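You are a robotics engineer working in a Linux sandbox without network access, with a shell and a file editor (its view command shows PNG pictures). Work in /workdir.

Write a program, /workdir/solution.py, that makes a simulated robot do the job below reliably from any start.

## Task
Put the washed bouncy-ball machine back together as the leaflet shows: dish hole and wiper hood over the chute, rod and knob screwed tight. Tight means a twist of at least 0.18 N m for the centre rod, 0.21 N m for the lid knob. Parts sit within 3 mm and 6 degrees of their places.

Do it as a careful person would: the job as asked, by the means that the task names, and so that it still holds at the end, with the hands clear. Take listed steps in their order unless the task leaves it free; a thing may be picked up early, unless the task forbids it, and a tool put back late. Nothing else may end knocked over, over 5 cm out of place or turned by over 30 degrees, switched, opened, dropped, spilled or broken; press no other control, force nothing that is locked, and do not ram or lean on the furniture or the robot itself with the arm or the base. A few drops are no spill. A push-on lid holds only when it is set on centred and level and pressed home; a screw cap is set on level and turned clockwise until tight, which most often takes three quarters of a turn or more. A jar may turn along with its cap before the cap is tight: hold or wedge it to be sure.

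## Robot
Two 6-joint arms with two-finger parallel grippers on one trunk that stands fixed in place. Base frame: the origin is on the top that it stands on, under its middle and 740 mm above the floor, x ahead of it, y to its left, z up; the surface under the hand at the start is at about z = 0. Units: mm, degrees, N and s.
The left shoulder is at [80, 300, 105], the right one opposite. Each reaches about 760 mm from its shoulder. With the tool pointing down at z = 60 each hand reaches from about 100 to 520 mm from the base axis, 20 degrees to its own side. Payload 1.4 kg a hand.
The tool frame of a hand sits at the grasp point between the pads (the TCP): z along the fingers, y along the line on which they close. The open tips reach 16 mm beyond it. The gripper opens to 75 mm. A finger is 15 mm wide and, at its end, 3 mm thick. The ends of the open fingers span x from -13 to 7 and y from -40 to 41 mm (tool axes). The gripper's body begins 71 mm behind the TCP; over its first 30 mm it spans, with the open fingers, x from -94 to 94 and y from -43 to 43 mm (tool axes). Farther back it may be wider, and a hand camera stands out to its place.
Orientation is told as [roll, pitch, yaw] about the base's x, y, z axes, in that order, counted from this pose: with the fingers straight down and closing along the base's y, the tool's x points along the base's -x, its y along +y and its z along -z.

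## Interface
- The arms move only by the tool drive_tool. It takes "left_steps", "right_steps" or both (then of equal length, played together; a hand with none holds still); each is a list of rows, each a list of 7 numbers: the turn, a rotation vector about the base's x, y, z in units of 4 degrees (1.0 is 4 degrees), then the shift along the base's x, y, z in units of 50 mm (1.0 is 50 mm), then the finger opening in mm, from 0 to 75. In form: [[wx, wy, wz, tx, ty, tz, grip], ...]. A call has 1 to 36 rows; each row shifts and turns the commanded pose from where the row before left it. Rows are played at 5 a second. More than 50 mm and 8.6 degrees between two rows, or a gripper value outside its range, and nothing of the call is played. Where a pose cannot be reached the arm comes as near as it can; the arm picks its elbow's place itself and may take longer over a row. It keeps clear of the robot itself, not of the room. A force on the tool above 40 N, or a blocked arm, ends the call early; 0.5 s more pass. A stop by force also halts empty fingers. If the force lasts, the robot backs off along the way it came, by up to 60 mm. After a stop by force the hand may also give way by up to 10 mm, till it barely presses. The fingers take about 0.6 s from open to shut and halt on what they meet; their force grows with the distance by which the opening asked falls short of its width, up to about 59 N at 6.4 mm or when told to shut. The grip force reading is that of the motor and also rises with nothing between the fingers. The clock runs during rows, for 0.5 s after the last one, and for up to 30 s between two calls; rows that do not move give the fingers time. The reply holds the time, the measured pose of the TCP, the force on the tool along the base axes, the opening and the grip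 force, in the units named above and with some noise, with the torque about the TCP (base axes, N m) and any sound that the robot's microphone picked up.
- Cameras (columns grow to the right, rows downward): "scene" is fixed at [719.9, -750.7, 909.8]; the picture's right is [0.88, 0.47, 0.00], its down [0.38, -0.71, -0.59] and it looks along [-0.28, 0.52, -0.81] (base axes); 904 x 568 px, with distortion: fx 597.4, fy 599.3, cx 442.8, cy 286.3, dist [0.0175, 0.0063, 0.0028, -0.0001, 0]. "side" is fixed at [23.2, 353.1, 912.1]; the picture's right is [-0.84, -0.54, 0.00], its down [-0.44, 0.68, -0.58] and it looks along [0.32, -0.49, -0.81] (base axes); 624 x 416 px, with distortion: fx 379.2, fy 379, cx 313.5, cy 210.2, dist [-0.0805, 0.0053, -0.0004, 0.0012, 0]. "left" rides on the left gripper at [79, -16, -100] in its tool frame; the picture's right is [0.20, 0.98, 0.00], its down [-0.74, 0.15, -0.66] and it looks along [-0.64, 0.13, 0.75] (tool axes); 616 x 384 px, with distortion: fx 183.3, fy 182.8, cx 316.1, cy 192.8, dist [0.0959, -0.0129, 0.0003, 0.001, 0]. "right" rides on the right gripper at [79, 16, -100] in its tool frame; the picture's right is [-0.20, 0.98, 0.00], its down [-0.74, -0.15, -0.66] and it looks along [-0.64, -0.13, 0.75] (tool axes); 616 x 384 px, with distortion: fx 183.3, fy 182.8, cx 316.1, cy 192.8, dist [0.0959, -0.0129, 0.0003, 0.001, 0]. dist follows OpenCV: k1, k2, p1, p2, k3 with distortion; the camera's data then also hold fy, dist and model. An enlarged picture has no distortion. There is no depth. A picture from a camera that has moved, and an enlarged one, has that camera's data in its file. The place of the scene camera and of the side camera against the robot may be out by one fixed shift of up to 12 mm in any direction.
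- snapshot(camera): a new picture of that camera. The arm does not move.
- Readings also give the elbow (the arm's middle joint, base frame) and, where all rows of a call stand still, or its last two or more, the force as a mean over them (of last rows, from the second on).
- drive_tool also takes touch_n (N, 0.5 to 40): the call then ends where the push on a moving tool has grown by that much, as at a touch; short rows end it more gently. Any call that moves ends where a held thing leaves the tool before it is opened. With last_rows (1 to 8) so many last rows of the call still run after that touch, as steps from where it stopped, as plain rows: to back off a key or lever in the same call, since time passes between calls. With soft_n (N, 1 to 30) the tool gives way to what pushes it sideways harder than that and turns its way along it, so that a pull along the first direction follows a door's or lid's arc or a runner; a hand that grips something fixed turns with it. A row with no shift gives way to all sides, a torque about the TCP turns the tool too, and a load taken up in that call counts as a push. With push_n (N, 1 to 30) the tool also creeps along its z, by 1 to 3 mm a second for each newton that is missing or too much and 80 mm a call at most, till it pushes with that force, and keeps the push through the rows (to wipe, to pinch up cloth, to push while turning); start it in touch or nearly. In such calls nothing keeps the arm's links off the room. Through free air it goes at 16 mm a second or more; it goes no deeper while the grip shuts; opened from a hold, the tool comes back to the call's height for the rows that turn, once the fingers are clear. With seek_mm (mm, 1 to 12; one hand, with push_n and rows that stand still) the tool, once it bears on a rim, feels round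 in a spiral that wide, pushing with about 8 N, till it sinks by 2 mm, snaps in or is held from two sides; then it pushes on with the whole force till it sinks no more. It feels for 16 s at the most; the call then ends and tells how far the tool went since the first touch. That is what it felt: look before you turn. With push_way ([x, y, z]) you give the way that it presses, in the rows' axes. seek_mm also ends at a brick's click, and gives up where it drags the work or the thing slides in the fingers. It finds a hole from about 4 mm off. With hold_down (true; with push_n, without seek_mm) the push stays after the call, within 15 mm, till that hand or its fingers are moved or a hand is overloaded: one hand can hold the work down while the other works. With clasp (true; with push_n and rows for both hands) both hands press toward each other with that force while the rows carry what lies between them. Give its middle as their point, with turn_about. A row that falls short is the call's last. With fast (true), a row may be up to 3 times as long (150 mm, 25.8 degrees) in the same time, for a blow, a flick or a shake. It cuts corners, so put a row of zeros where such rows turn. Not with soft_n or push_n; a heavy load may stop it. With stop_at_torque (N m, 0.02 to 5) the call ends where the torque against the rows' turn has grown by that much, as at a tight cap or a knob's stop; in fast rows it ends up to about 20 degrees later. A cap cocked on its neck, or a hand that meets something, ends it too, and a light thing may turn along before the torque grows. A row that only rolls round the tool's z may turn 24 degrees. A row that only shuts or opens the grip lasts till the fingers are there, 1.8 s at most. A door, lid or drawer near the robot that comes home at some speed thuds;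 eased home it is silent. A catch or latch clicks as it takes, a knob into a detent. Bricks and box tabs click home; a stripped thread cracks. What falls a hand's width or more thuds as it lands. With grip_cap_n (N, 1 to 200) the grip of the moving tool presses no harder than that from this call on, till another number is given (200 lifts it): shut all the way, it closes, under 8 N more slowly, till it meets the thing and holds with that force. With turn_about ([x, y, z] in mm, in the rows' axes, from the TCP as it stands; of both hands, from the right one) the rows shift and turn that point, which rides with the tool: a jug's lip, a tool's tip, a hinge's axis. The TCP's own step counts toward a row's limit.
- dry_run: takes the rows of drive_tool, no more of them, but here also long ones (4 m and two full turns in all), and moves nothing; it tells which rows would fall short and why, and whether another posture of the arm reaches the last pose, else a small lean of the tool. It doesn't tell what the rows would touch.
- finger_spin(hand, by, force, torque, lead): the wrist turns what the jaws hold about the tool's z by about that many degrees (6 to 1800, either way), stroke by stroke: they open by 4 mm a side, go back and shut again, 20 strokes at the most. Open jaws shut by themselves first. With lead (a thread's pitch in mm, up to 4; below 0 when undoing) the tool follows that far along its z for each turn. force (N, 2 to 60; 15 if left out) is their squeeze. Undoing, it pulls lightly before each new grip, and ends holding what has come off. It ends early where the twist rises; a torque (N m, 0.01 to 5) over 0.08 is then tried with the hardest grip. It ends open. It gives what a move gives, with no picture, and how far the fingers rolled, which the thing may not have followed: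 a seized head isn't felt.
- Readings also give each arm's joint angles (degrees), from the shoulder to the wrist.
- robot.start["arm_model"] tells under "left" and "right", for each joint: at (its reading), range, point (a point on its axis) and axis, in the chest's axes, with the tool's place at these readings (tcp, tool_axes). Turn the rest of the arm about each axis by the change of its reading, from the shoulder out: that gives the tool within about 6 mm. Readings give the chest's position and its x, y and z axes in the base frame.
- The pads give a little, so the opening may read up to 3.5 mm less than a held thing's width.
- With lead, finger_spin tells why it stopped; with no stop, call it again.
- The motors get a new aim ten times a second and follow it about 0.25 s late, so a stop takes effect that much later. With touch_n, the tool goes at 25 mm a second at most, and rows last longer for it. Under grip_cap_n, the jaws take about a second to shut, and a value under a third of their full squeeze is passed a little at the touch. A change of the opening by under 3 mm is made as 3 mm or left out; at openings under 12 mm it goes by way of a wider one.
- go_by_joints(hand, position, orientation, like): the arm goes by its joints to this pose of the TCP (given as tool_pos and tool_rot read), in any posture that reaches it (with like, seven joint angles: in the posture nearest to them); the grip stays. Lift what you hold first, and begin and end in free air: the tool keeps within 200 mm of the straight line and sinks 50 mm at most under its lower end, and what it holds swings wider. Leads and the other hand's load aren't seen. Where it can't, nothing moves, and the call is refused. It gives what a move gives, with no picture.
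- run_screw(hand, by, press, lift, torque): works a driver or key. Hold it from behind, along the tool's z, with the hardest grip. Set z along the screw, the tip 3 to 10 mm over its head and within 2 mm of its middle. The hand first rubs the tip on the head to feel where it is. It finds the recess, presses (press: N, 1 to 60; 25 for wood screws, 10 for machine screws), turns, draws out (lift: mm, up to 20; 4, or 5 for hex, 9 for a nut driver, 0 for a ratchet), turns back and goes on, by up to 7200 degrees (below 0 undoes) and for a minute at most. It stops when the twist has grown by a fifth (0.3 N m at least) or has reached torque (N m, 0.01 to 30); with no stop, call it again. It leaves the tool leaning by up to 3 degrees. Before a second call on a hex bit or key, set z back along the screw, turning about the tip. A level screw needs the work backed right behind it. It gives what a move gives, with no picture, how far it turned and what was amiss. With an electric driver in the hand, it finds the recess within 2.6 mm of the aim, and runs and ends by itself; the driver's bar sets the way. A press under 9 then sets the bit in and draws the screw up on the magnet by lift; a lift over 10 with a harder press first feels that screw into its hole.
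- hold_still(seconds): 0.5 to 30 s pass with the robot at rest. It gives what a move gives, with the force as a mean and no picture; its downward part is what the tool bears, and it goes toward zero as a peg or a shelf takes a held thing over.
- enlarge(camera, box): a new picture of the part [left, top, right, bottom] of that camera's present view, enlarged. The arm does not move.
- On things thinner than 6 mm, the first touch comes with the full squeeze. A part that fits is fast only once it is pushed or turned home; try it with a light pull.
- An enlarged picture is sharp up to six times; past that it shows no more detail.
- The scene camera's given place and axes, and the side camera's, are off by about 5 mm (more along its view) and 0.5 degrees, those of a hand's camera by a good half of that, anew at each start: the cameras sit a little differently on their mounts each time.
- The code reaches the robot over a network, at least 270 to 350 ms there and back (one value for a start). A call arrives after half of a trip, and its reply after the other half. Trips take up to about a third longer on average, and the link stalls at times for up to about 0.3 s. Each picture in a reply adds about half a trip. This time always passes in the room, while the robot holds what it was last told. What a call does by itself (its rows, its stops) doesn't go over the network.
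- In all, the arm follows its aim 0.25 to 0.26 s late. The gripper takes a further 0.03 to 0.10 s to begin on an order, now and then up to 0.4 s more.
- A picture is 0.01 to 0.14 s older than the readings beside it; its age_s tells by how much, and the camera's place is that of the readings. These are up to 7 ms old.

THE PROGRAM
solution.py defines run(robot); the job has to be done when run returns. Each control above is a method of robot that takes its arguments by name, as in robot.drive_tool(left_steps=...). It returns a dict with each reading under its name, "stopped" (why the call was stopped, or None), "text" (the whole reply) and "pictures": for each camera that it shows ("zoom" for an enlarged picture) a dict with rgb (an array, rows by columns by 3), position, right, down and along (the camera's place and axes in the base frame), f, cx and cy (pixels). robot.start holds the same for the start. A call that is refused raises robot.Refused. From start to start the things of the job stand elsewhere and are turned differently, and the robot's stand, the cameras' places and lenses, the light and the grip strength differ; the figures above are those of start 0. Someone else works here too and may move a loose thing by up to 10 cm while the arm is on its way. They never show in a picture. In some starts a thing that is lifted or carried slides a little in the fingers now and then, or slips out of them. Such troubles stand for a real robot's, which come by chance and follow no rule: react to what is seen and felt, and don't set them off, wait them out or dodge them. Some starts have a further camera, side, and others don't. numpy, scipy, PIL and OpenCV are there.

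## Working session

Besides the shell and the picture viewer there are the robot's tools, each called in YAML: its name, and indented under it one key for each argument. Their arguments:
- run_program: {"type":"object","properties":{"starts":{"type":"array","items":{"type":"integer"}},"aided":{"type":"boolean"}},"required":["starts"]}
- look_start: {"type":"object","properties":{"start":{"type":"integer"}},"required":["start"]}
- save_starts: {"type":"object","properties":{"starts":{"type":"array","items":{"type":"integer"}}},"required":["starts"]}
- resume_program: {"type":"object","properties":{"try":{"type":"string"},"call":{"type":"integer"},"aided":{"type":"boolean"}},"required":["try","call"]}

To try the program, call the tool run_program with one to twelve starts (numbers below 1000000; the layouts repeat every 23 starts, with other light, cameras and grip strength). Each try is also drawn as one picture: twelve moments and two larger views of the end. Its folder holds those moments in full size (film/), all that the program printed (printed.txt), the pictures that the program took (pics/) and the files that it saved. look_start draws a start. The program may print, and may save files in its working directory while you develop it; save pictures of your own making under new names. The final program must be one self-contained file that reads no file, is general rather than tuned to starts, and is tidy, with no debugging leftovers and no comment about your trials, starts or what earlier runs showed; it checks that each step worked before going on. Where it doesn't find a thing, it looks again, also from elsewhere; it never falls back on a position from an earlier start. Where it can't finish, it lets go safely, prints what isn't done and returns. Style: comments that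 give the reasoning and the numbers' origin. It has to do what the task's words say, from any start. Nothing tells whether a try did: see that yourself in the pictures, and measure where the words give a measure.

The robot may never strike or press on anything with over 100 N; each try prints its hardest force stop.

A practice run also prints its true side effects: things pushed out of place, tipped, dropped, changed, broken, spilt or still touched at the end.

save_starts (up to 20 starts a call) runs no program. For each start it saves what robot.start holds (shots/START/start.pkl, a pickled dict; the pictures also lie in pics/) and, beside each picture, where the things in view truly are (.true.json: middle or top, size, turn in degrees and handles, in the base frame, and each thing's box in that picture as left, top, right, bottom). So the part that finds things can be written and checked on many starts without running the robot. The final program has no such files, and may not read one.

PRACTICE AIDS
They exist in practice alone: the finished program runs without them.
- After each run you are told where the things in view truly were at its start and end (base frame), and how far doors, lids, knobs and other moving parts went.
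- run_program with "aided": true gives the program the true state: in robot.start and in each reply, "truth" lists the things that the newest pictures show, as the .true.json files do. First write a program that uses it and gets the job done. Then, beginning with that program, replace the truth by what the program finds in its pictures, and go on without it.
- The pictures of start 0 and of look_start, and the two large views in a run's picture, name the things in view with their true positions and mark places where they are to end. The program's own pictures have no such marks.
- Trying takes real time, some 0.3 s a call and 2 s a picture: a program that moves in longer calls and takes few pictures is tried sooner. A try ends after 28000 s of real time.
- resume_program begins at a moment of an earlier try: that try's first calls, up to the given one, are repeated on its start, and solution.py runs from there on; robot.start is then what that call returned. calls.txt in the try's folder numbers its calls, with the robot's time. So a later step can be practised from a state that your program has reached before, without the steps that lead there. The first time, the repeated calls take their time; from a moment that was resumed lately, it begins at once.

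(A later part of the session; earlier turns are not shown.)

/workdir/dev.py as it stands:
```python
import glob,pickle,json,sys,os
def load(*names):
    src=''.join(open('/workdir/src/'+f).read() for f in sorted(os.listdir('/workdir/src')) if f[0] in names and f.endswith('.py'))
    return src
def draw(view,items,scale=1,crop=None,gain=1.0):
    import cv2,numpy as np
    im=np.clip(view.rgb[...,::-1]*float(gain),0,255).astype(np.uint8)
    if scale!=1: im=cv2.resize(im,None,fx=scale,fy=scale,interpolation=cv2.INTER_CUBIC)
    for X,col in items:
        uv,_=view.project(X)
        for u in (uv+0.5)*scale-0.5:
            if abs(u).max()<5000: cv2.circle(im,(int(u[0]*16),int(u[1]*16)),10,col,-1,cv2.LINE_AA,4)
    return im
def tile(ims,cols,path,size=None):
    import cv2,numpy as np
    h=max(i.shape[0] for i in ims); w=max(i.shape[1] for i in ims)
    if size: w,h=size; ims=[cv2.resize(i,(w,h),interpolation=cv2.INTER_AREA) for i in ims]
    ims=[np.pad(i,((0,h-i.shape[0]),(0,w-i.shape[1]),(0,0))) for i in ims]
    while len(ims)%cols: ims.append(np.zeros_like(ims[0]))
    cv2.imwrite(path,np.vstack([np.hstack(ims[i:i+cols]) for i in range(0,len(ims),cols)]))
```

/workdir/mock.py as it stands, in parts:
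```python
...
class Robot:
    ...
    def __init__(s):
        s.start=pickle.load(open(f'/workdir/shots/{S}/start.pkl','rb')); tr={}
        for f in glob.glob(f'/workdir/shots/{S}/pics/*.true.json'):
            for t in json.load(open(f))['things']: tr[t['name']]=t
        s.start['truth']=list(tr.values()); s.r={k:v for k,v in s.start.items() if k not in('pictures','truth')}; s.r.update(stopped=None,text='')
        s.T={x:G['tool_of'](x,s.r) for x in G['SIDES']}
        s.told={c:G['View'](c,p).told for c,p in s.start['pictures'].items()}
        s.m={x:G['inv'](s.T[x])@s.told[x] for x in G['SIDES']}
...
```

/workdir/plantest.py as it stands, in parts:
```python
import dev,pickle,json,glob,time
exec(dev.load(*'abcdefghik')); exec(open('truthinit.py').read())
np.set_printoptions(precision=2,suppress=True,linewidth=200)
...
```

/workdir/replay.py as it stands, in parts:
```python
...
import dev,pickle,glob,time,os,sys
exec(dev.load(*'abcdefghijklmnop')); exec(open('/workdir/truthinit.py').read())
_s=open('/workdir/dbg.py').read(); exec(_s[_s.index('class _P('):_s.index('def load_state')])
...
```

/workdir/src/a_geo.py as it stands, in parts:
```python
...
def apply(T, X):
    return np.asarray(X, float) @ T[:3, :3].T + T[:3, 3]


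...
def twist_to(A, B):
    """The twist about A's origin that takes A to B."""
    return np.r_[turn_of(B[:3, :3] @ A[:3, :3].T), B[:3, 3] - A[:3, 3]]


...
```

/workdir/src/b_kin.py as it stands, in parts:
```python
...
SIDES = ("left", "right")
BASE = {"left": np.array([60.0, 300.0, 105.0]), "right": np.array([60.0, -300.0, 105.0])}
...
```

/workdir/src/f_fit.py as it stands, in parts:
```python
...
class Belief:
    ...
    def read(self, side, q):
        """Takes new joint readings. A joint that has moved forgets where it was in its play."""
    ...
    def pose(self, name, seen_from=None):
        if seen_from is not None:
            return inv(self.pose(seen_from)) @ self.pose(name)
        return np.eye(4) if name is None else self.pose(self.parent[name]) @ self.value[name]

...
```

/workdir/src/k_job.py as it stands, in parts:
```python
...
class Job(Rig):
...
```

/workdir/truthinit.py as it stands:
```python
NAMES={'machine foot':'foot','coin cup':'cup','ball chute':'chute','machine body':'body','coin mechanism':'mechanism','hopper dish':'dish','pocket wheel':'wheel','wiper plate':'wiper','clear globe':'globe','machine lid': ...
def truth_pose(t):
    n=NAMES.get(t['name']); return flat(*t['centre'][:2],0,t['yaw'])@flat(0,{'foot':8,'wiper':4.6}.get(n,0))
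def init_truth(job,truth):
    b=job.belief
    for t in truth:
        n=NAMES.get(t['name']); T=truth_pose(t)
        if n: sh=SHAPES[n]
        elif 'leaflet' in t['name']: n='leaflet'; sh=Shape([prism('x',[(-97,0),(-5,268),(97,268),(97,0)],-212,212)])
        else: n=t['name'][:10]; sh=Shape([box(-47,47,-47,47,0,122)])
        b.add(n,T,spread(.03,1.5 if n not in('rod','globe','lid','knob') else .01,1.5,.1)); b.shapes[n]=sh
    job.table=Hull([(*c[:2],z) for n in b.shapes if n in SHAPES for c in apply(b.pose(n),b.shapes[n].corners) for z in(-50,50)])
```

View /workdir/start0/pics/000_scene.png

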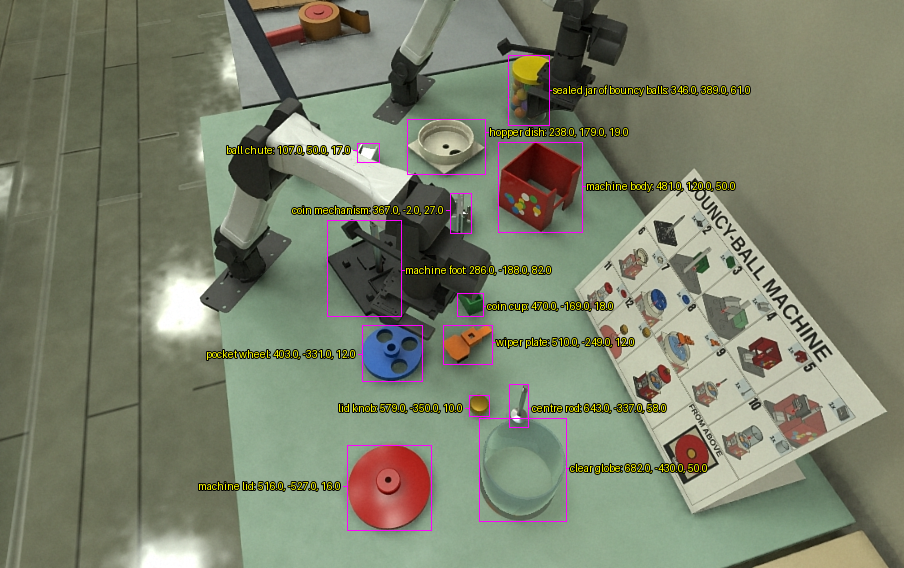

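```bash
cd /workdir; cat > /tmp/t.py <<'E'
import pickle,numpy as np,glob
np.set_printoptions(precision=2,suppress=True,linewidth=200)
for f in sorted(glob.glob('runs/016_*/fr.pkl')):
    hyst,out=pickle.load(open(f,'rb')); print(f)
    for k,d,mid,a,b in hyst: print(' ',k,'d',d,'mid',mid,'rep',np.maximum(a,b))
    for k in range(3):
        for kind in('ff','down'):
            J=np.array([o[2] for o in out if o[0]==k and o[1]==kind]); T=np.array([o[3] for o in out if o[0]==k and o[1]==kind])
            print('   ',k,kind,'rms joint',np.sqrt((J**2).mean(0)),'rms tw',np.sqrt((T**2).mean(0)),'max',np.abs(T).max(0)[3:])
E
python3 - < /tmp/t.py; cat runs/011_start5/log.txt | head -120 | cut -c1-220
```

```text
runs/016_start0/fr.pkl
  0 d [0.15 0.17 0.23 0.27 0.13 0.18] mid [-0.03  2.39 -7.3   5.21  0.01 -0.09] rep [0.31 0.19 0.21 0.22 0.42 0.22]
  1 d [0.17 0.3  0.16 0.13 0.23 0.24] mid [-0.1   1.75 -7.97  6.32 -0.06  0.06] rep [0.17 0.08 0.15 0.13 0.29 0.09]
  2 d [0.04 0.31 0.3  0.33 0.19 0.16] mid [-0.05  1.52 -4.01  2.79  0.04 -0.08] rep [0.1  0.06 0.08 0.03 0.17 0.24]
    0 ff rms joint [0.25 0.32 0.36 0.09 0.38 0.21] rms tw [0.1  0.19 0.23 1.28 0.91 1.16] max [2.35 1.59 2.17]
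    0 down rms joint [0.21 0.18 0.27 0.37 0.28 0.15] rms tw [0.13 0.26 0.21 0.66 0.7  0.27] max [1.03 1.03 0.47]
    1 ff rms joint [0.1  0.77 1.28 0.48 0.1  0.11] rms tw [0.17 0.18 0.1  2.17 2.09 2.09] max [2.92 3.14 4.  ]
    1 down rms joint [0.05 0.31 0.7  0.13 0.11 0.04] rms tw [0.31 0.21 0.05 1.46 1.4  2.52] max [1.59 1.76 3.19]
    2 ff rms joint [0.19 0.21 0.13 0.12 0.2  0.18] rms tw [0.14 0.25 0.1  0.34 0.56 0.79] max [0.66 1.02 1.44]
    2 down rms joint [0.18 0.14 0.3  0.29 0.21 0.26] rms tw [0.11 0.09 0.14 0.53 0.44 0.89] max [0.78 0.55 1.15]
runs/016_start28/fr.pkl
  0 d [0.06 0.16 0.3  0.29 0.23 0.12] mid [ 0.4   2.38 -7.84  5.62  0.4   0.35] rep [0.01 0.14 0.29 0.35 0.26 0.14]
  1 d [0.16 0.27 0.06 0.11 0.23 0.23] mid [-0.03  1.85 -8.67  6.81 -0.06  0.09] rep [0.06 0.08 0.29 0.28 0.16 0.14]
  2 d [0.01 0.3  0.36 0.34 0.25 0.07] mid [ 0.09  1.56 -4.41  2.93 -0.02  0.12] rep [0.05 0.47 0.28 0.21 0.2  0.29]
    0 ff rms joint [0.24 0.46 0.49 0.16 0.27 0.28] rms tw [0.13 0.18 0.18 2.06 0.72 1.18] max [2.67 1.54 2.24]
    0 down rms joint [0.21 0.32 0.4  0.07 0.19 0.2 ] rms tw [0.08 0.11 0.07 1.51 0.44 1.13] max [1.76 0.57 1.38]
    1 ff rms joint [0.1  0.92 1.72 0.8  0.16 0.18] rms tw [0.23 0.26 0.13 2.27 2.16 3.06] max [2.92 3.   5.96]
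    1 down rms joint [0.09 0.46 0.97 0.51 0.15 0.15] rms tw [0.15 0.23 0.11 1.36 1.17 2.35] max [1.78 1.36 3.15]
    2 ff rms joint [0.17 0.21 0.26 0.19 0.19 0.12] rms tw [0.14 0.2  0.12 0.49 0.66 0.74] max [0.98 1.16 1.19]
    2 down rms joint [0.2  0.14 0.13 0.13 0.14 0.21] rms tw [0.07 0.13 0.13 0.3  0.73 0.36] max [0.46 0.98 0.59]
runs/016_start34/fr.pkl
  0 d [0.07 0.13 0.25 0.29 0.35 0.13] mid [ 0.08  2.11 -7.33  5.2   0.02  0.09] rep [0.05 0.09 0.11 0.3  0.18 0.18]
  1 d [0.1  0.31 0.23 0.22 0.2  0.08] mid [ 0.07  1.92 -8.57  6.84  0.25  0.23] rep [0.2  0.28 0.58 0.38 0.12 0.06]
  2 d [0.09 0.2  0.29 0.22 0.23 0.2 ] mid [ 0.15  1.62 -4.52  3.02  0.16  0.04] rep [0.28 0.14 0.04 0.07 0.19 0.02]
    0 ff rms joint [0.24 0.49 0.51 0.2  0.3  0.15] rms tw [0.18 0.2  0.17 1.59 1.03 0.87] max [2.19 2.04 1.46]
    0 down rms joint [0.22 0.29 0.29 0.18 0.32 0.15] rms tw [0.18 0.17 0.16 0.59 0.69 0.76] max [0.93 0.93 1.13]
    1 ff rms joint [0.09 0.64 1.22 0.38 0.26 0.16] rms tw [0.26 0.26 0.24 2.1  2.16 2.9 ] max [3.04 3.14 5.2 ]
    1 down rms joint [0.07 0.22 0.64 0.23 0.13 0.09] rms tw [0.29 0.41 0.11 1.15 1.33 3.18] max [1.49 1.44 3.87]
    2 ff rms joint [0.13 0.18 0.17 0.1  0.19 0.1 ] rms tw [0.14 0.14 0.06 0.54 0.28 0.39] max [0.87 0.46 0.64]
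    2 down rms joint [0.19 0.1  0.12 0.11 0.15 0.1 ] rms tw [0.08 0.06 0.04 0.42 0.47 0.39] max [0.56 0.78 0.59]
 see #1 ['left'] 0.1s left 0.33 
 see #2 ['right'] 0.1s right 0.38 
>> plan #2 cup
   leg right lean -10 low 24 cost 3.8 goal [ 298.65 -119.99   12.  ]
>> park #2 left
  #3 t6 drive_tool l rows=20  pos [143.0, 400.7, 360.7] F [0.4, -0.2, 1.2] M [0.0, -0.02, 0.03] w 75.0  
>> pick #3 cup 
  #4 t15 drive_tool r rows=35  pos [181.4, -171.6, 101.4] F [2.7, 2.3, 1.7] M [-0.02, 0.01, 0.06] w 75.0  
 see #5 ['right'] 0.1s cup 0.97 err[ 0.2 -0.  -0.1] yaw-0.0 tilt0.0/0.0
  #6 t19 drive_tool r rows=13  pos [191.7, -176.5, 60.6] F [0.2, 0.2, 1.0] M [0.0, 0.05, -0.01] w 75.0  
 see #7 ['right'] 0.0s cup 0.96 err[ 0.2  0.1 -0.1] yaw-0.0 tilt0.0/0.0
  #8 t22 drive_tool r rows=7  pos [191.4, -175.8, 41.7] F [2.1, 1.5, 1.1] M [0.02, 0.01, 0.04] w 75.0  
 see #9 ['right'] 0.1s cup 0.95 err[ 0.2  0.1 -0.1] yaw0.0 tilt0.0/0.0
  #10 t24 drive_tool r rows=3  pos [191.6, -177.0, 41.4] F [1.5, 1.5, 0.4] M [0.0, 0.05, -0.02] w 54.9  
  #11 t26 drive_tool r rows=10  pos [192.5, -177.4, 92.7] F [1.0, -0.5, -0.8] M [0.04, -0.01, -0.01] w 54.9  
 see #12 ['right'] 0.1s cup 0.61 err[0.2 0.1 0.3] yaw1.4 tilt1.7/0.0
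>> insert #12 cup 
  #13 t36 drive_tool r rows=36  pos [249.0, -138.6, 152.6] F [-2.0, -0.5, -1.8] M [0.03, 0.0, -0.03] w 54.9  
  #14 t44 drive_tool r rows=36  pos [181.6, -165.9, 102.4] F [-0.7, -0.3, -0.4] M [0.0, -0.04, 0.08] w 54.9  
  #15 t52 drive_tool r rows=36  pos [300.9, -135.2, 79.4] F [-0.4, -0.9, 0.2] M [-0.03, -0.01, -0.02] w 54.9  
  #16 t52 drive_tool r rows=1  pos [300.8, -135.2, 79.4] F [-0.5, -1.2, 0.4] M [-0.05, -0.03, 0.03] w 54.9  
 see #17 ['right'] 0.1s cup 0.96 err[ 0.5 -0.2 -0.1] yaw0.1 tilt1.3/2.0; foot 0.72 err[-0.   0.2  0.3] yaw-0.3 tilt0.0/0.0
  #18 t56 drive_tool r rows=9  pos [301.5, -130.2, 59.8] F [-0.5, -0.6, 0.9] M [0.02, -0.03, 0.01] w 54.9  
 see #19 ['right'] 0.1s cup 0.89 err[0.5 0.3 0.4] yaw-0.5 tilt0.9/1.0; foot 0.74 err[-0.1  0.1  0.3] yaw-0.3 tilt0.0/0.0
  #20 t59 drive_tool r rows=9  pos [299.0, -131.9, 58.7] F [1.0, -1.1, 0.3] M [0.0, 0.01, 0.01] w 54.9  
 see #21 ['right'] 0.1s cup 0.98 err[ 0.9  0.2 -0. ] yaw-0.5 tilt0.1/1.0; foot 0.75 err[-0.1  0.2  0.3] yaw-0.3 tilt0.0/0.0
  #22 t62 drive_tool r rows=9  pos [299.3, -131.4, 46.7] F [0.1, -0.4, 5.5] M [-0.12, 0.11, -0.03] w 54.9  
 see #23 ['right'] 0.1s cup 0.97 err[0.3 0.8 0.3] yaw-0.3 tilt0.4/0.0; foot 0.76 err[-0.1  0.1  0.3] yaw-0.4 tilt0.0/0.0
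<< insert [ 0.14 -0.35  0.06  0.07  0.73  0.41]
   TRUE seat miss [ 0.6 -0.   0.1] yaw 0.0 tilt 0.0 (#23)
>> release #23 cup 
  #24 t64 drive_tool r rows=4  pos [299.3, -131.2, 46.9] F [-1.5, -0.9, 1.6] M [-0.06, 0.05, 0.0] w 54.9  
  #25 t66 drive_tool r rows=3  pos [299.9, -130.7, 45.8] F [-0.6, -1.8, 0.7] M [0.02, 0.02, 0.03] w 62.9  
  #26 t68 drive_tool r rows=8  pos [299.6, -130.9, 71.8] F [1.1, 1.0, -0.9] M [0.02, 0.02, -0.02] w 62.9  
 see #27 ['right'] 0.1s foot 0.78 err[-0.1  0.1  0.3] yaw-0.4 tilt0.0/0.0; cup 0.97 err[0.6 1.2 1. ] yaw-0.3 tilt0.8/0.0
   TRUE seat miss [ 0.6 -0.   0.1] yaw 0.0 tilt 0.0 (#27)
== state cup at call 27
>> plan #27 chute
   leg left lean 40 low 12 cost 1.2 goal [297.58 -46.24  12.  ]
>> park #27 right
  #28 t76 drive_tool r rows=28  pos [144.2, -401.9, 362.2] F [0.3, -0.4, -1.0] M [-0.05, 0.03, -0.03] w 62.9  
>> pick #28 chute 
  #29 t82 drive_tool l rows=28  pos [437.1, 145.3, 90.5] F [1.9, -0.5, 0.9] M [0.0, 0.05, -0.01] w 56.0  
 see #30 ['left'] 0.1s chute 0.81 err[-0.   0.  -0.5] yaw-0.8 tilt0.0/0.0
  #31 t86 drive_tool l rows=10  pos [436.0, 142.4, 59.9] F [-0.5, 0.0, 1.2] M [0.0, 0.04, 0.02] w 56.0  
 see #32 ['left'] 0.0s chute 0.86 err[-0.   0.  -0.5] yaw-0.8 tilt0.0/0.0
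  #33 t89 drive_tool l rows=9  pos [435.6, 144.6, 58.0] F [0.1, -0.1, 2.4] M [0.03, 0.02, -0.01] w 56.0  
 see #34 ['left'] 0.1s chute 0.87 err[ 0.   0.1 -0.5] yaw-0.9 tilt0.0/0.0
  #35 t92 drive_tool l rows=9  pos [435.9, 144.9, 30.0] F [-0.1, 0.5, 0.0] M [-0.04, 0.05, 0.05] w 56.0  
 see #36 ['left'] 0.1s chute 0.79 err[-0.   0.1 -0.5] yaw-0.8 tilt0.0/0.0
  #37 t94 drive_tool l rows=3  pos [435.9, 145.1, 30.0] F [-0.5, 0.0, 1.4] M [0.08, 0.06, 0.06] w 37.4  
  #38 t97 drive_tool l rows=10  pos [431.5, 147.2, 72.9] F [0.2, -0.4, -3.3] M [-0.01, 0.0, -0.01] w 37.4  
 see #39 ['left'] 0.0s chute 0.78 err[0.  0.6 1. ] yaw-0.9 tilt1.7/2.0
>> insert #39 chute 
  #40 t103 drive_tool l rows=25  pos [299.8, -44.3, 76.0] F [-0.1, 0.2, -0.2] M [0.01, 0.03, 0.01] w 37.4  
 see #41 ['left'] 0.1s chute 0.82 err[ 0.3 -0.1  0.7] yaw0.3 tilt2.2/2.0; foot 0.61 err[0.1 0.4 0.3] yaw-0.3 tilt0.1/0.0; cup 0.81 
  #42 t106 drive_tool l rows=10  pos [297.8, -49.0, 56.9] F [-0.3, 0.4, 1.0] M [0.07, 0.01, -0.04] w 37.4  
 see #43 ['left'] 0.1s chute 0.78 err[0.9 0.8 0.7] yaw0.5 tilt0.4/0.0; foot 0.59 err[-0.   0.6  0.3] yaw-0.2 tilt0.1/0.0; cup 0.75 
  #44 t110 drive_tool l rows=9  pos [300.1, -48.4, 55.3] F [0.2, 0.5, 0.1] M [0.06, 0.0, 0.03] w 37.4  
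 see #45 ['left'] 0.1s chute 0.78 err[-0.   0.3  0.1] yaw0.7 tilt0.3/0.0; foot 0.59 err[-0.   0.7  0.3] yaw-0.1 tilt0.1/0.0; cup 0.83 
  #46 t113 drive_tool l rows=9  pos [299.9, -48.4, 54.5] F [0.8, -0.3, 0.0] M [0.04, -0.04, -0.01] w 37.4  
 see #47 ['left'] 0.2s chute 0.78 err[-0.   0.1  0.4] yaw0.7 tilt0.5/1.0; foot 0.63 err[-0.1  0.7  0.3] yaw-0.0 tilt0.1/0.0; cup 0.85 
  #48 t116 drive_tool l rows=9  pos [299.5, -47.9, 53.9] F [-4.3, 3.0, -0.9] M [0.02, -0.11, 0.02] w 37.4  
 see #49 ['left'] 0.1s chute 0.78 err[0.1 0.3 0.9] yaw-0.3 tilt0.1/0.0; foot 0.62 err[-0.1  0.8  0.3] yaw0.1 tilt0.1/0.0; cup 0.88 
  #50 t120 drive_tool l rows=9  pos [298.4, -47.3, 45.1] F [0.7, 0.7, 5.5] M [0.34, 0.12, 0.0] w 37.4  
 see #51 ['left'] 0.2s chute 0.77 err[-0.7 -0.6 -0. ] yaw-0.0 tilt0.6/0.0; foot 0.63 err[-0.6  0.6  0.3] yaw0.2 tilt0.1/0.0; cup 0.75 
<< insert [-0.51  0.11 -0.26 -0.49  0.16  0.58]
   TRUE seat miss [ 0.3 -1.4  0.5] yaw 0.0 tilt 0.0 (#51)
>> release #51 chute 
  #52 t122 drive_tool l rows=4  pos [297.2, -48.0, 45.7] F [0.7, 0.4, -1.3] M [-0.04, -0.02, -0.06] w 37.4  
  #53 t123 drive_tool l rows=3  pos [297.2, -48.3, 45.8] F [-0.4, 1.2, -0.9] M [0.02, -0.01, 0.01] w 45.4  
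  #54 t126 drive_tool l rows=9  pos [297.8, -50.7, 73.1] F [1.0, 0.8, -1.6] M [-0.05, -0.05, -0.03] w 45.4  
 see #55 ['left'] 0.1s foot 0.63 err[-0.6  0.5  0.3] yaw0.2 tilt0.1/0.0; cup 0.75 err[-0.9  0.9 -0.3] yaw-0.9 tilt1.6/0.0; chute 0.86 
   TRUE seat miss [ 0.3 -1.4  0.5] yaw 0.0 tilt 0.0 (#55)
== state chute at call 55
>> plan #55 body
   leg left lean 60 low 76 cost 1.8 goal [297.72 -90.53  11.98]
>> park #55 right
>> pick #55 body 
  #56 t134 drive_tool l rows=27  pos [562.9, -86.5, 161.4] F [-1.7, 1.4, -0.6] M [0.02, 0.02, -0.02] w 21.4  
 see #57 ['left'] 0.1s body 0.83 err[-0.2 -0.3  0. ] yaw0.4 tilt0.0/0.0
  #58 t137 drive_tool l rows=10  pos [560.1, -91.8, 127.0] F [0.5, -0.5, 1.3] M [0.02, 0.0, 0.0] w 21.4  
 see #59 ['left'] 0.0s body 0.86 err[-0.3 -0.4  0. ] yaw0.4 tilt0.0/0.0
  #60 t141 drive_tool l rows=10  pos [560.1, -91.7, 96.9] F [0.2, 0.3, 1.0] M [0.04, 0.02, -0.02] w 21.4  
 see #61 ['left'] 0.1s body 0.88 err[-0.1 -0.3  0. ] yaw0.4 tilt0.0/0.0
  #62 t143 drive_tool l rows=4  pos [560.4, -90.8, 94.3] F [0.0, 0.1, 1.0] M [0.04, 0.02, -0.03] w 21.4  
 see #63 ['left'] 0.1s body 0.88 err[-0.1 -0.4  0. ] yaw0.4 tilt0.0/0.0
  #64 t145 drive_tool l rows=3  pos [560.7, -90.4, 94.3] F [-1.5, 1.8, 0.2] M [-0.01, -0.09, 0.01] w 3.2  
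  #65 t148 drive_tool l rows=10  pos [549.6, -82.2, 108.3] F [0.2, -0.1, -3.5] M [-0.09, 0.06, 0.0] w 3.2  
 see #66 ['left'] 0.1s body 0.86 err[ 0.3 -0.4  1.6] yaw-0.1 tilt6.6/7.0
>> insert #66 body 
  #67 t157 drive_tool l rows=36  pos [261.2, -90.0, 296.2] F [-2.7, 3.5, -8.6] M [-0.05, 0.19, 0.08] w 3.2  
  #68 t159 drive_tool l rows=4  pos [251.4, -84.3, 278.6] F [0.5, -1.9, -2.3] M [0.03, 0.19, -0.02] w 3.2  
 see #69 ['left'] 0.1s body 0.87 err[ 2.2 -0.1  1.8] yaw-0.2 tilt2.0/2.0; foot None err[-0.2  0.5  0.3] yaw-0.0 tilt0.2/0.0; cup None ; chute None 
  #70 t166 drive_tool l rows=29  pos [241.5, -81.9, 149.0] F [0.8, 0.1, -2.5] M [0.09, 0.18, -0.03] w 3.2  
 see #71 ['left'] 0.2s body 0.86 err[ 1.4 -0.9  0.1] yaw-0.0 tilt0.8/1.0; foot 0.79 err[0.3 0.4 0.3] yaw-0.1 tilt0.1/0.0; cup 0.87 ; chute 0.97 
  #72 t169 drive_tool l rows=10  pos [244.4, -87.1, 148.1] F [-0.6, -0.7, -2.4] M [0.09, 0.17, 0.02] w 3.2  
 see #73 ['left'] 0.1s body 0.85 err[ 1.2  0.7 -0.1] yaw-0.2 tilt0.2/0.0; foot 0.73 err[0.6 0.5 0.3] yaw-0.1 tilt0.1/0.0; cup 0.87 ; chute 0.96 
  #74 t173 drive_tool l rows=9  pos [246.3, -86.0, 146.4] F [0.2, -0.7, -3.0] M [0.1, 0.17, 0.01] w 3.2  
 see #75 ['left'] 0.2s body 0.86 err[ 2.5  1.8 -0. ] yaw0.0 tilt0.2/0.0; foot 0.64 err[0.5 0.5 0.3] yaw0.1 tilt0.2/0.0; cup 0.92 ; chute 0.89 
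  #76 t176 drive_tool l rows=9  pos [245.7, -87.2, 147.1] F [-0.1, 0.3, -2.6] M [0.09, 0.17, -0.01] w 3.2  
 see #77 ['left'] 0.2s body 0.88 err[1.4 0.8 0.1] yaw0.2 tilt0.2/0.0; foot 0.80 err[0.5 0.5 0.3] yaw0.1 tilt0.2/0.0; cup 0.96 ; chute 0.95 
  #78 t181 drive_tool l rows=18  pos [244.3, -87.3, 108.0] F [0.3, 0.2, -0.2] M [0.42, 0.26, 0.0] w 3.2  
 see #79 ['left'] 0.2s body 0.88 err[1.9 0.8 0.1] yaw0.2 tilt0.4/0.0; foot 0.79 err[0.7 1.1 0.3] yaw0.1 tilt0.0/0.0; cup 0.73 ; chute 0.88 
<< insert [-0.06 -0.43  0.13  0.38 -0.25  0.09]
   TRUE seat miss [ 1.1 -0.   0. ] yaw 0.0 tilt 0.0 (#79)
>> release #79 body 
  #80 t183 drive_tool l rows=4  pos [244.2, -87.4, 108.3] F [0.0, -0.8, -2.8] M [0.05, 0.2, -0.02] w 3.2  
  #81 t185 drive_tool l rows=3  pos [249.4, -96.0, 123.9] F [-0.2, -0.3, -1.0] M [0.07, 0.1, 0.06] w 13.3  
  #82 t189 drive_tool l rows=14  pos [257.5, -106.5, 193.0] F [-0.4, 0.3, -0.7] M [-0.02, -0.03, 0.03] w 13.2  
 see #83 ['left'] 0.3s foot 0.80 err[1.  1.  0.3] yaw0.1 tilt0.1/0.0; cup None err[1.6 1.7 0.1] yaw-0.5 tilt0.8/0.0; chute None ; body 0.37 
   TRUE seat miss [ 1.1 -0.   0. ] yaw 0.0 tilt 0.0 (#83)
== state body at call 83
>> plan #83 mechanism
   leg right lean 30 low 45.5 cost 2.2 goal [298.06 -34.56  55.96]
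>> park #83 left
  #84 t198 drive_tool l rows=36  pos [217.5, 401.2, 395.4] F [-2.2, 2.1, -5.2] M [0.08, -0.02, -0.09] w 13.2  
  #85 t200 drive_tool l rows=7  pos [146.0, 398.7, 364.5] F [-0.6, 0.5, -1.2] M [0.03, -0.04, -0.08] w 13.2  
>> pick #85 mechanism 
  #86 t207 drive_tool r rows=29  pos [450.0, -116.0, 118.0] F [-2.3, -1.0, 0.5] M [0.0, 0.03, -0.04] w 29.9  
```

```bash
cd /workdir; head -20 runs/016_start0/log.txt | cut -c1-330; cat > /tmp/t.py <<'E'
import dev,pickle
exec(dev.load(*'ab'))
np.set_printoptions(precision=2,suppress=True,linewidth=200)
for l in pickle.load(open('runs/016_start0/lags.pkl','rb')):
    print(l[0],l[1],twist_to(l[3],l[2]), l[2][:3,3])
E
python3 - < /tmp/t.py
```

```text
  #1 t2 drive_tool l rows=5  pos [396.9, 296.1, 148.1] F [0.3, -0.2, 0.6] M [0.0, 0.03, -0.05] w 75.0  
     TEXT left hand out of reach, approached as far as the arm can: row 4 (row 4: joint 4 at its end (1 is at the shoulder); short by 7.0 mm and 0.0 degrees)
  #2 t3 drive_tool r rows=5  pos [399.7, -296.2, 142.5] F [-4.4, -1.0, -3.4] M [0.02, -0.1, 0.02] w 75.0  
     TEXT right hand out of reach, approached as far as the arm can: row 3 (row 3: joint 4 at its end (1 is at the shoulder); short by 6.0 mm and 0.0 degrees)
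>> park #2 left
  #3 t9 drive_tool l rows=26  pos [144.1, 400.4, 348.3] F [0.1, -0.2, 0.1] M [0.02, -0.03, 0.0] w 75.0  
>> park #3 right
  #4 t14 drive_tool r rows=20  pos [144.5, -401.3, 337.0] F [0.9, -0.3, 3.5] M [0.02, 0.0, -0.13] w 75.0  
  #5 t19 drive_tool r rows=18  pos [327.7, -200.4, 248.7] F [-1.2, -0.6, 0.8] M [0.01, 0.03, 0.0] w 75.0  
  #6 t21 drive_tool r rows=9  pos [329.3, -201.6, 226.5] F [0.2, -1.0, 0.3] M [0.0, -0.03, -0.03] w 75.0  
  #7 t24 drive_tool r rows=9  pos [328.9, -199.2, 226.3] F [0.2, 0.0, 0.7] M [-0.01, 0.04, 0.04] w 75.0  
  #8 t27 drive_tool r rows=9  pos [329.5, -201.0, 225.6] F [-0.4, -0.3, -1.0] M [-0.01, -0.04, 0.0] w 75.0  
  #9 t30 drive_tool r rows=9  pos [327.8, -198.9, 226.3] F [1.2, 0.5, 1.3] M [0.02, 0.06, 0.04] w 75.0  
  #10 t31 drive_tool r rows=5  pos [326.2, -199.7, 249.8] F [-0.8, -0.8, -1.4] M [0.02, -0.06, 0.03] w 75.0  
  #11 t33 drive_tool r rows=5  pos [329.8, -200.5, 247.7] F [-0.5, 0.5, -1.8] M [-0.01, 0.0, -0.03] w 75.0  
  #12 t35 drive_tool r rows=5  pos [327.9, -199.5, 250.1] F [0.6, -0.6, 1.1] M [0.0, 0.01, 0.01] w 75.0  
  #13 t37 drive_tool r rows=6  pos [328.0, -199.4, 242.2] F [2.0, -0.1, 1.4] M [0.02, 0.01, 0.06] w 75.0  
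  #14 t39 drive_tool r rows=5  pos [327.3, -199.9, 248.6] F [-0.1, -1.1, -1.5] M [0.02, -0.04, 0.06] w 75.0  
  #15 t41 drive_tool r rows=5  pos [330.5, -199.7, 249.6] F [-1.2, -0.3, -1.0] M [0.0, 0.01, -0.05] w 75.0  
  #16 t43 drive_tool r rows=5  pos [329.8, -200.0, 249.7] F [0.5, -1.0, 0.8] M [0.01, 0.02, 0.01] w 75.0  
3 left [-0.34  0.22 -0.09  0.07 -0.09 11.37] [144.17 400.31 359.67]
4 right [-0.03  0.04  0.01 -0.33  0.99 22.67] [ 144.17 -400.31  359.67]
5 right [-0.13  0.53  0.08  2.01  1.29 21.7 ] [ 329.71 -199.11  270.4 ]
23 right [ 0.3  -0.11 -0.3   1.58  2.35 23.27] [441.78 -18.75 271.57]
41 right [ 0.14  0.24 -0.38 -0.43  1.32 22.17] [ 145.77 -398.08  382.77]
42 left [-0.06  0.4  -0.21  1.17 -0.88 11.93] [300.07 299.92 250.23]
```

```bash
cd /workdir; cat > /tmp/t.py <<'E'
import dev,pickle,json,glob,time
exec(dev.load(*'abcdefghik')); exec(open('truthinit.py').read())
class R: pass
ims=[]
COL=dict(foot=(40,40,40),cup=(0,160,0),chute=(150,150,150),body=(0,0,200),mechanism=(200,0,200),dish=(120,190,210),wheel=(220,80,0),wiper=(0,130,255),rod=(0,0,0),globe=(200,200,80),lid=(80,80,255),knob=(0,200,230))
for S in range(23):
    r=R(); r.start=pickle.load(open(f'shots/{S}/start.pkl','rb'))
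    tr={}
    for f in glob.glob(f'shots/{S}/pics/*.true.json'):
        for t in json.load(open(f))['things']: tr[t['name']]=t
    j=Job(r); init_truth(j,tr.values()); b=j.belief
    im=np.full((215,350,3),255,np.uint8); P=lambda X:np.int32(np.c_[175-X[:,1]/4,205-X[:,0]/4])
    for n,sh in b.shapes.items():
        if n in SIDES: 
            cv2.drawMarker(im,tuple(P(b.pose(n)[None,:3,3])[0]),(0,0,0),0,8); cv2.circle(im,tuple(P(BASE[n][None])[0]),12,(0,0,0)); continue
        X=apply(b.pose(n),sh.corners); cv2.fillConvexPoly(im,cv2.convexHull(P(X)),COL.get(n,(210,210,210)))
        if n=='foot': cv2.line(im,*map(tuple,P(apply(b.pose(n),[(0,0,0),(0,-85,0)]))),(255,255,255),2)
    cv2.putText(im,str(S),(3,14),0,.5,(0,0,0)); cv2.rectangle(im,(0,0),(349,214),(0,0,0)); ims.append(im)
dev.tile(ims,4,'view/layouts.png')
E
python3 - < /tmp/t.py
```

```text
(no output)
```

View /workdir/view/layouts.png

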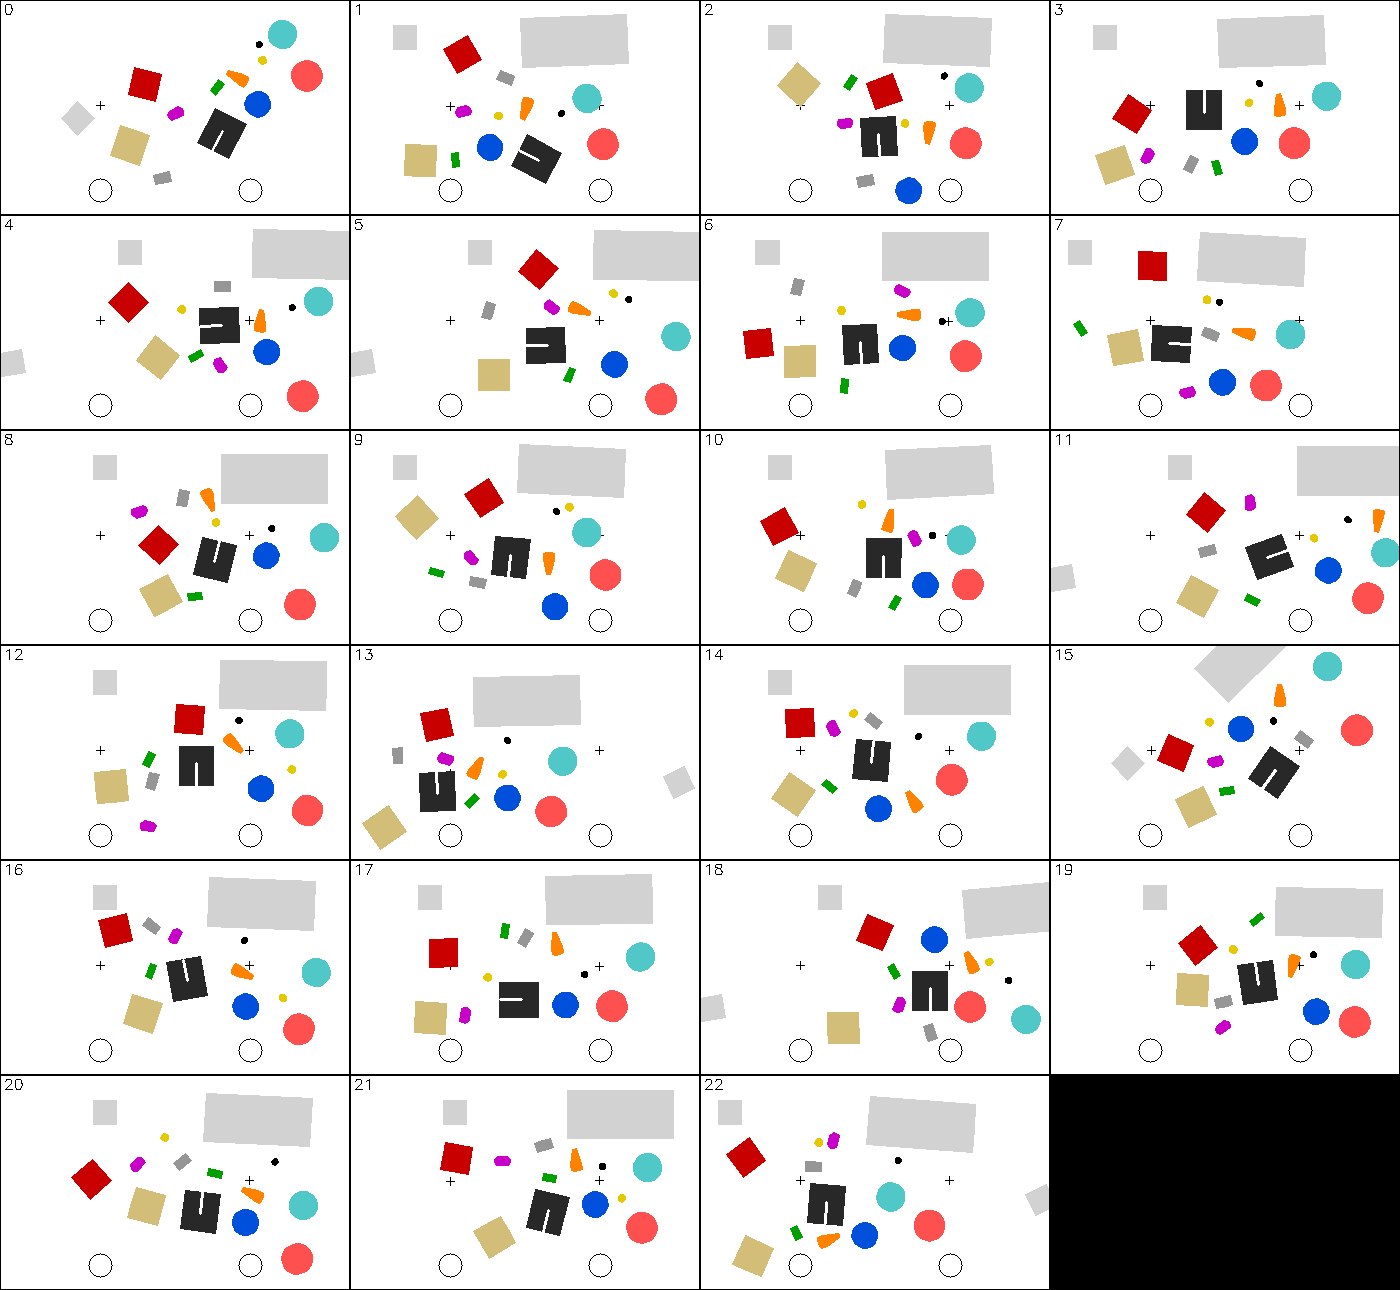

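```bash
cd /workdir; ls runs | tr '\n' ' '; ls old runs/015* runs/014* | head -40; for d in runs/015_*; do ls $d/*.py; done 2>/dev/null | head
```

```text
003_start18 004_start10 004_start14 004_start19 004_start22 005_start13 005_start16 005_start17 005_start5 005_start8 006_start0 007_start1 007_start10 007_start19 007_start21 008_start0 009_start23 009_start46 010_start11 010_start5 011_start11 011_start5 012_start5 013_start11 013_start5 014_start11 014_start20 014_start5 015_start1 015_start7 016_start0 016_start28 016_start34 old:
src1

runs/014_start11:
calls.txt
film
film.png
lags.pkl
log.txt
o
pics
printed.txt
solution.py
state_body.pkl
state_chute.pkl
state_cup.pkl
state_dish.pkl
state_mechanism.pkl
v

runs/014_start20:
calls.txt
film
film.png
lags.pkl
log.txt
o
pics
printed.txt
solution.py
v

runs/014_start5:
calls.txt
film
film.png
lags.pkl
log.txt
o
pics
runs/015_start1/solution.py
runs/015_start7/solution.py
```

```bash
cd /workdir; awk '/^def run/,0' runs/015_start1/solution.py; ls runs/015_start1 runs/015_start7; cat runs/014_start11/printed.txt | head; grep -n "insert\|TRUE" runs/014_start11/log.txt runs/014_start5/log.txt | cut -c1-170
```

```text
def run(robot):
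    job = Job(Spy(robot)); init_truth(job, robot.start['truth'])
    job.park('left'); job.park('right')
    rng = np.random.default_rng(0); side = 'right'; out = []
    for k, (p, yaw, lean) in enumerate((((330, -200, 230), 20, 35), ((420, -20, 240), 10, 45), ((330, -330, 120), -50, 0))):
        T0 = pose(turn(UP * yaw) @ turn([0, -lean, 0]) @ TOOL_DOWN, p)
        job.travel_to(side, T0)
        for method in ('plain', 'hop', 'hopq', 'd2', 'd4', 'd2s'):
            for i in range(6):
                T = twisted(T0, rng.uniform(-1, 1, 6) * [1, 1, 1, 3, 3, 3])
                q = solve_joints(side, T)[0]; q0 = solve_joints(side, job.aim[side])[0]
                dq = solve_joints(side, raised(T, 7))[0] - q
                s = np.where(np.abs(dq) > 0.1, np.sign(dq), 1)
                line = lambda a, b, n: list(a + np.outer(ease(n), b - a))
                pat = np.array([1, 1, -1, 1, -1, 1]) * [.8, .8, .8, 1, 1, 1]
                if method == 'plain': Q = line(q0, q, 4)
                if method == 'hop': Q = line(q0, q + dq, 4) + line(q + dq, q, 4)
                if method == 'hopq': h = s * np.maximum(np.abs(dq), 1.1); Q = line(q0, q + h, 3) + [q + h] + line(q + h, q, 5)
                if method == 'd2': Q = line(q0, q, 2) + [q + pat * (-1) ** j * (1 - j / 10) for j in range(10)] + [q]
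                if method == 'd2s': Q = line(q0, q, 2) + [q + pat * (-1) ** j * (1.6 - j / 10) for j in range(16)] + [q]
                if method == 'd4': Q = line(q0, q, 2) + [q + pat * (-1) ** (j // 2) * (0.8 - j // 2 / 10) for j in range(16)] + [q]
                job.play(side, list(chain(side, np.array(Q))[6]) + [T])
                a = (job.belief.q[side] - q, twist_to(T, job.reading(side)))
                T2 = raised(T, -12); job.play(side, [raised(T, -12 * t) for t in ease(6)] + [T2])
                out.append((k, method, s, *a, job.belief.q[side] - solve_joints(side, T2)[0], twist_to(T2, job.reading(side))))
                job.play(side, [twisted(T0, rng.uniform(-1, 1, 6) * [1, 1, 1, 3, 3, 3])] * 2)
    pickle.dump(out, open('fr.pkl', 'wb'))
runs/015_start1:
film
film.png
log.txt
pics
printed.txt
solution.py

runs/015_start7:
calls.txt
film
film.png
fr.pkl
lags.pkl
log.txt
pics
printed.txt
solution.py
ERR ~~~~~~~~~^^^^^^
  File "solution.py", line 1352, in install
    raise Trouble("no grasp reaches both the %s and its seat" % part.name)
<run_path>.Trouble: no grasp reaches both the wheel and its seat

runs/014_start11/log.txt:19:>> insert #14 cup 
runs/014_start11/log.txt:33:<< insert [-0.84  0.98  0.21 -1.43 -0.83  0.34]
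runs/014_start11/log.txt:34:   TRUE seat miss [-0.2  0.3  1.1] yaw -1.0 tilt 1.0 (#27)
runs/014_start11/log.txt:40:   TRUE seat miss [ 0.7 -0.   0.1] yaw 0.0 tilt 0.0 (#31)
runs/014_start11/log.txt:58:>> insert #43 chute 
runs/014_start11/log.txt:73:<< insert [ 1.01 -0.17 -0.51 -1.37  1.97  6.6 ]
runs/014_start11/log.txt:74:   TRUE seat miss [-1.   1.8  6.5] yaw 0.0 tilt 1.0 (#57)
runs/014_start11/log.txt:80:   TRUE seat miss [-0.   1.5  3.5] yaw 1.0 tilt 7.0 (#61)
runs/014_start11/log.txt:131:>> insert #101 body 
runs/014_start11/log.txt:145:<< insert [ 0.07 -0.53  0.1   1.22 -0.86 -0.01]
runs/014_start11/log.txt:146:   TRUE seat miss [-0.4 -0.4  0. ] yaw 0.0 tilt 0.0 (#114)
runs/014_start11/log.txt:152:   TRUE seat miss [-0.4 -0.4  0. ] yaw 0.0 tilt 0.0 (#118)
runs/014_start11/log.txt:171:>> insert #131 mechanism 
runs/014_start11/log.txt:184:<< insert [  4.25 -14.32   0.4   58.98  18.83  54.7 ]
runs/014_start11/log.txt:185:   TRUE seat miss [55.9 -1.2 56. ] yaw 1.0 tilt 13.0 (#143)
runs/014_start11/log.txt:191:   TRUE seat miss [39.5  0.5 56. ] yaw -11.0 tilt 0.0 (#147)
runs/014_start11/log.txt:212:>> insert #162 dish 
runs/014_start11/log.txt:229:<< insert [  3.49 -11.59  -0.81  19.82   5.36  56.23]
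runs/014_start11/log.txt:230:   TRUE seat miss [17.3 -1.5 56. ] yaw -1.0 tilt 12.0 (#178)
runs/014_start11/log.txt:236:   TRUE seat miss [ 113.   144.6 -105. ] yaw -34.0 tilt 0.0 (#182)
runs/014_start5/log.txt:19:>> insert #14 cup 
runs/014_start5/log.txt:33:<< insert [ 0.81 -1.56 -0.1   9.34  3.5   1.52]
runs/014_start5/log.txt:34:   TRUE seat miss [ 57.1 -34.    0.1] yaw -1.0 tilt 0.0 (#27)
runs/014_start5/log.txt:40:   TRUE seat miss [ 50.2 -32.7   0.1] yaw 2.0 tilt 0.0 (#31)
runs/014_start5/log.txt:56:>> insert #41 chute 
runs/014_start5/log.txt:69:<< insert [-0.37 -1.18 -0.33  4.13 -4.4   3.25]
runs/014_start5/log.txt:70:   TRUE seat miss [ 73.4 -39.    0.5] yaw 2.0 tilt 2.0 (#53)
runs/014_start5/log.txt:76:   TRUE seat miss [ 85.4 -39.4  -5.5] yaw -1.0 tilt 26.0 (#57)
runs/014_start5/log.txt:96:>> insert #71 body 
runs/014_start5/log.txt:109:<< insert [ -5.87  -4.11  -3.9   13.63 -19.77  31.19]
runs/014_start5/log.txt:110:   TRUE seat miss [ 67.9 -12.4  29. ] yaw 4.0 tilt 7.0 (#83)
runs/014_start5/log.txt:116:   TRUE seat miss [93.4  2.7  3. ] yaw 9.0 tilt 18.0 (#87)
```

```bash
cd /workdir; cat > /tmp/t.py <<'E'
import pickle,numpy as np,glob
np.set_printoptions(precision=2,suppress=True,linewidth=200)
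out=pickle.load(open('runs/015_start7/fr.pkl','rb'))
for m in ('plain', 'hop', 'hopq', 'd2', 'd4', 'd2s'):
    sd=lambda i:np.sqrt(np.mean([np.var([o[i] for o in out if o[0]==k and o[1]==m],0,ddof=1) for k in range(3)],0))
    print(m,'q',sd(3),'tw',sd(4),'| down tw',sd(6))
    print('      down-minus-before', [np.mean([o[6]-o[4] for o in out if o[0]==k and o[1]==m],0)[3:] for k in range(3)])
E
python3 - < /tmp/t.py; sed -n 15,32p runs/014_start5/log.txt | cut -c1-200
```

```text
plain q [0.16 0.33 0.35 0.34 0.21 0.22] tw [0.24 0.29 0.19 0.8  0.56 1.12] | down tw [0.2  0.17 0.13 0.33 0.6  1.16]
      down-minus-before [array([-0.52,  0.1 ,  0.37]), array([ 0.32, -0.13, -2.32]), array([0.17, 0.3 , 3.85])]
hop q [0.09 0.13 0.14 0.13 0.16 0.17] tw [0.13 0.16 0.15 0.39 0.4  0.69] | down tw [0.17 0.16 0.11 0.47 0.29 1.79]
      down-minus-before [array([ 0.05,  0.08, -0.07]), array([-0.05, -0.1 , -0.23]), array([ 0.32, -0.22,  2.68])]
hopq q [0.13 0.13 0.17 0.13 0.19 0.13] tw [0.13 0.1  0.11 0.38 0.48 0.41] | down tw [0.19 0.14 0.11 0.34 0.57 0.68]
      down-minus-before [array([ 0.23, -0.4 ,  0.07]), array([ 0.37, -0.23,  0.88]), array([0.22, 1.55, 4.37])]
d2 q [0.11 0.13 0.21 0.19 0.09 0.13] tw [0.12 0.1  0.09 0.34 0.63 0.92] | down tw [0.15 0.1  0.11 0.55 0.8  0.94]
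      down-minus-before [array([-0.25, -0.05,  0.77]), array([ 0.67,  0.18, -1.87]), array([0.03, 0.48, 2.62])]
d4 q [0.11 0.14 0.21 0.18 0.11 0.14] tw [0.11 0.09 0.1  0.56 0.54 0.51] | down tw [0.1  0.14 0.1  0.38 0.58 0.68]
      down-minus-before [array([-0.22, -0.03, -0.33]), array([ 0.28,  0.32, -1.53]), array([0.32, 0.18, 3.27])]
d2s q [0.06 0.08 0.16 0.17 0.09 0.1 ] tw [0.1  0.12 0.08 0.51 0.38 0.65] | down tw [0.09 0.12 0.1  0.41 0.45 0.72]
      down-minus-before [array([-0.23,  0.02, -0.15]), array([ 0.43,  0.02, -1.25]), array([-0. ,  0.1,  2.9])]
 see #11 ['right'] 0.1s cup 0.95 err[ 0.   0.1 -0.1] yaw-0.0 tilt0.0/0.0
  #12 t27 drive_tool r rows=3  pos [186.2, -178.3, 41.1] F [0.1, 0.4, 0.6] M [0.04, 0.02, 0.0] w 54.9  
  #13 t29 drive_tool r rows=10  pos [186.9, -179.8, 93.7] F [0.1, 0.7, -1.1] M [0.03, -0.03, 0.02] w 54.9  
 see #14 ['right'] 0.1s cup 0.63 err[ 0.3  0.3 -0.2] yaw1.4 tilt1.8/0.0
>> insert #14 cup 
  #15 t38 drive_tool r rows=36  pos [186.3, -157.8, 88.4] F [0.6, 0.8, 0.7] M [-0.01, 0.01, 0.04] w 54.9  
  #16 t44 drive_tool r rows=27  pos [261.7, -147.5, 78.6] F [-9.4, -6.0, 5.1] M [0.32, -0.8, -0.24] w 54.9  
 see #17 ['right'] 0.7s cup 0.97 err[4.2 5.9 0.3] yaw0.9 tilt7.1/9.0; foot 0.25 err[-29.   53.    0.3] yaw1.0 tilt0.0/0.0
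  #18 t49 drive_tool r rows=14  pos [293.0, -134.2, 55.9] F [-9.5, -7.1, 6.5] M [0.24, -0.85, -0.33] w 54.9  
 see #19 ['right'] 0.6s cup 0.96 err[4.9 7.  1.5] yaw0.3 tilt1.3/3.0; foot 0.23 err[-54.   42.    0.3] yaw1.0 tilt0.0/0.0
  #20 t53 drive_tool r rows=10  pos [293.2, -134.4, 55.7] F [-15.0, -8.3, 6.4] M [0.31, -1.02, -0.39] w 54.9  
 see #21 ['right'] 0.7s cup 0.96 err[5.1 6.2 1.1] yaw0.8 tilt1.4/3.0; foot 0.24 err[-54.   41.    0.3] yaw1.0 tilt0.0/0.0
  #22 t57 drive_tool r rows=10  pos [294.2, -135.1, 55.2] F [-10.9, -5.3, 8.4] M [0.2, -0.99, -0.45] w 54.9  
 see #23 ['right'] 0.6s cup 0.97 err[5.  5.8 1.8] yaw0.1 tilt1.0/3.0; foot 0.25 err[-54.   41.    0.3] yaw1.0 tilt0.0/0.0
  #24 t61 drive_tool r rows=10  pos [294.3, -134.4, 55.1] F [-11.9, -7.1, 8.4] M [0.3, -0.92, -0.4] w 54.9  
 see #25 ['right'] 0.6s cup 0.97 err[5.4 6.5 1.6] yaw0.1 tilt0.8/3.0; foot 0.23 err[-54.   41.    0.3] yaw1.0 tilt0.0/0.0
  #26 t64 drive_tool r rows=9  pos [305.7, -130.4, 46.1] F [-6.6, -7.7, 13.8] M [0.29, -0.53, -0.31] w 54.9  
 see #27 ['right'] 0.7s cup 0.96 err[4.5 7.3 1.4] yaw0.9 tilt1.8/0.0; foot 0.24 err[-62.   37.    0.3] yaw0.0 tilt0.0/0.0
```

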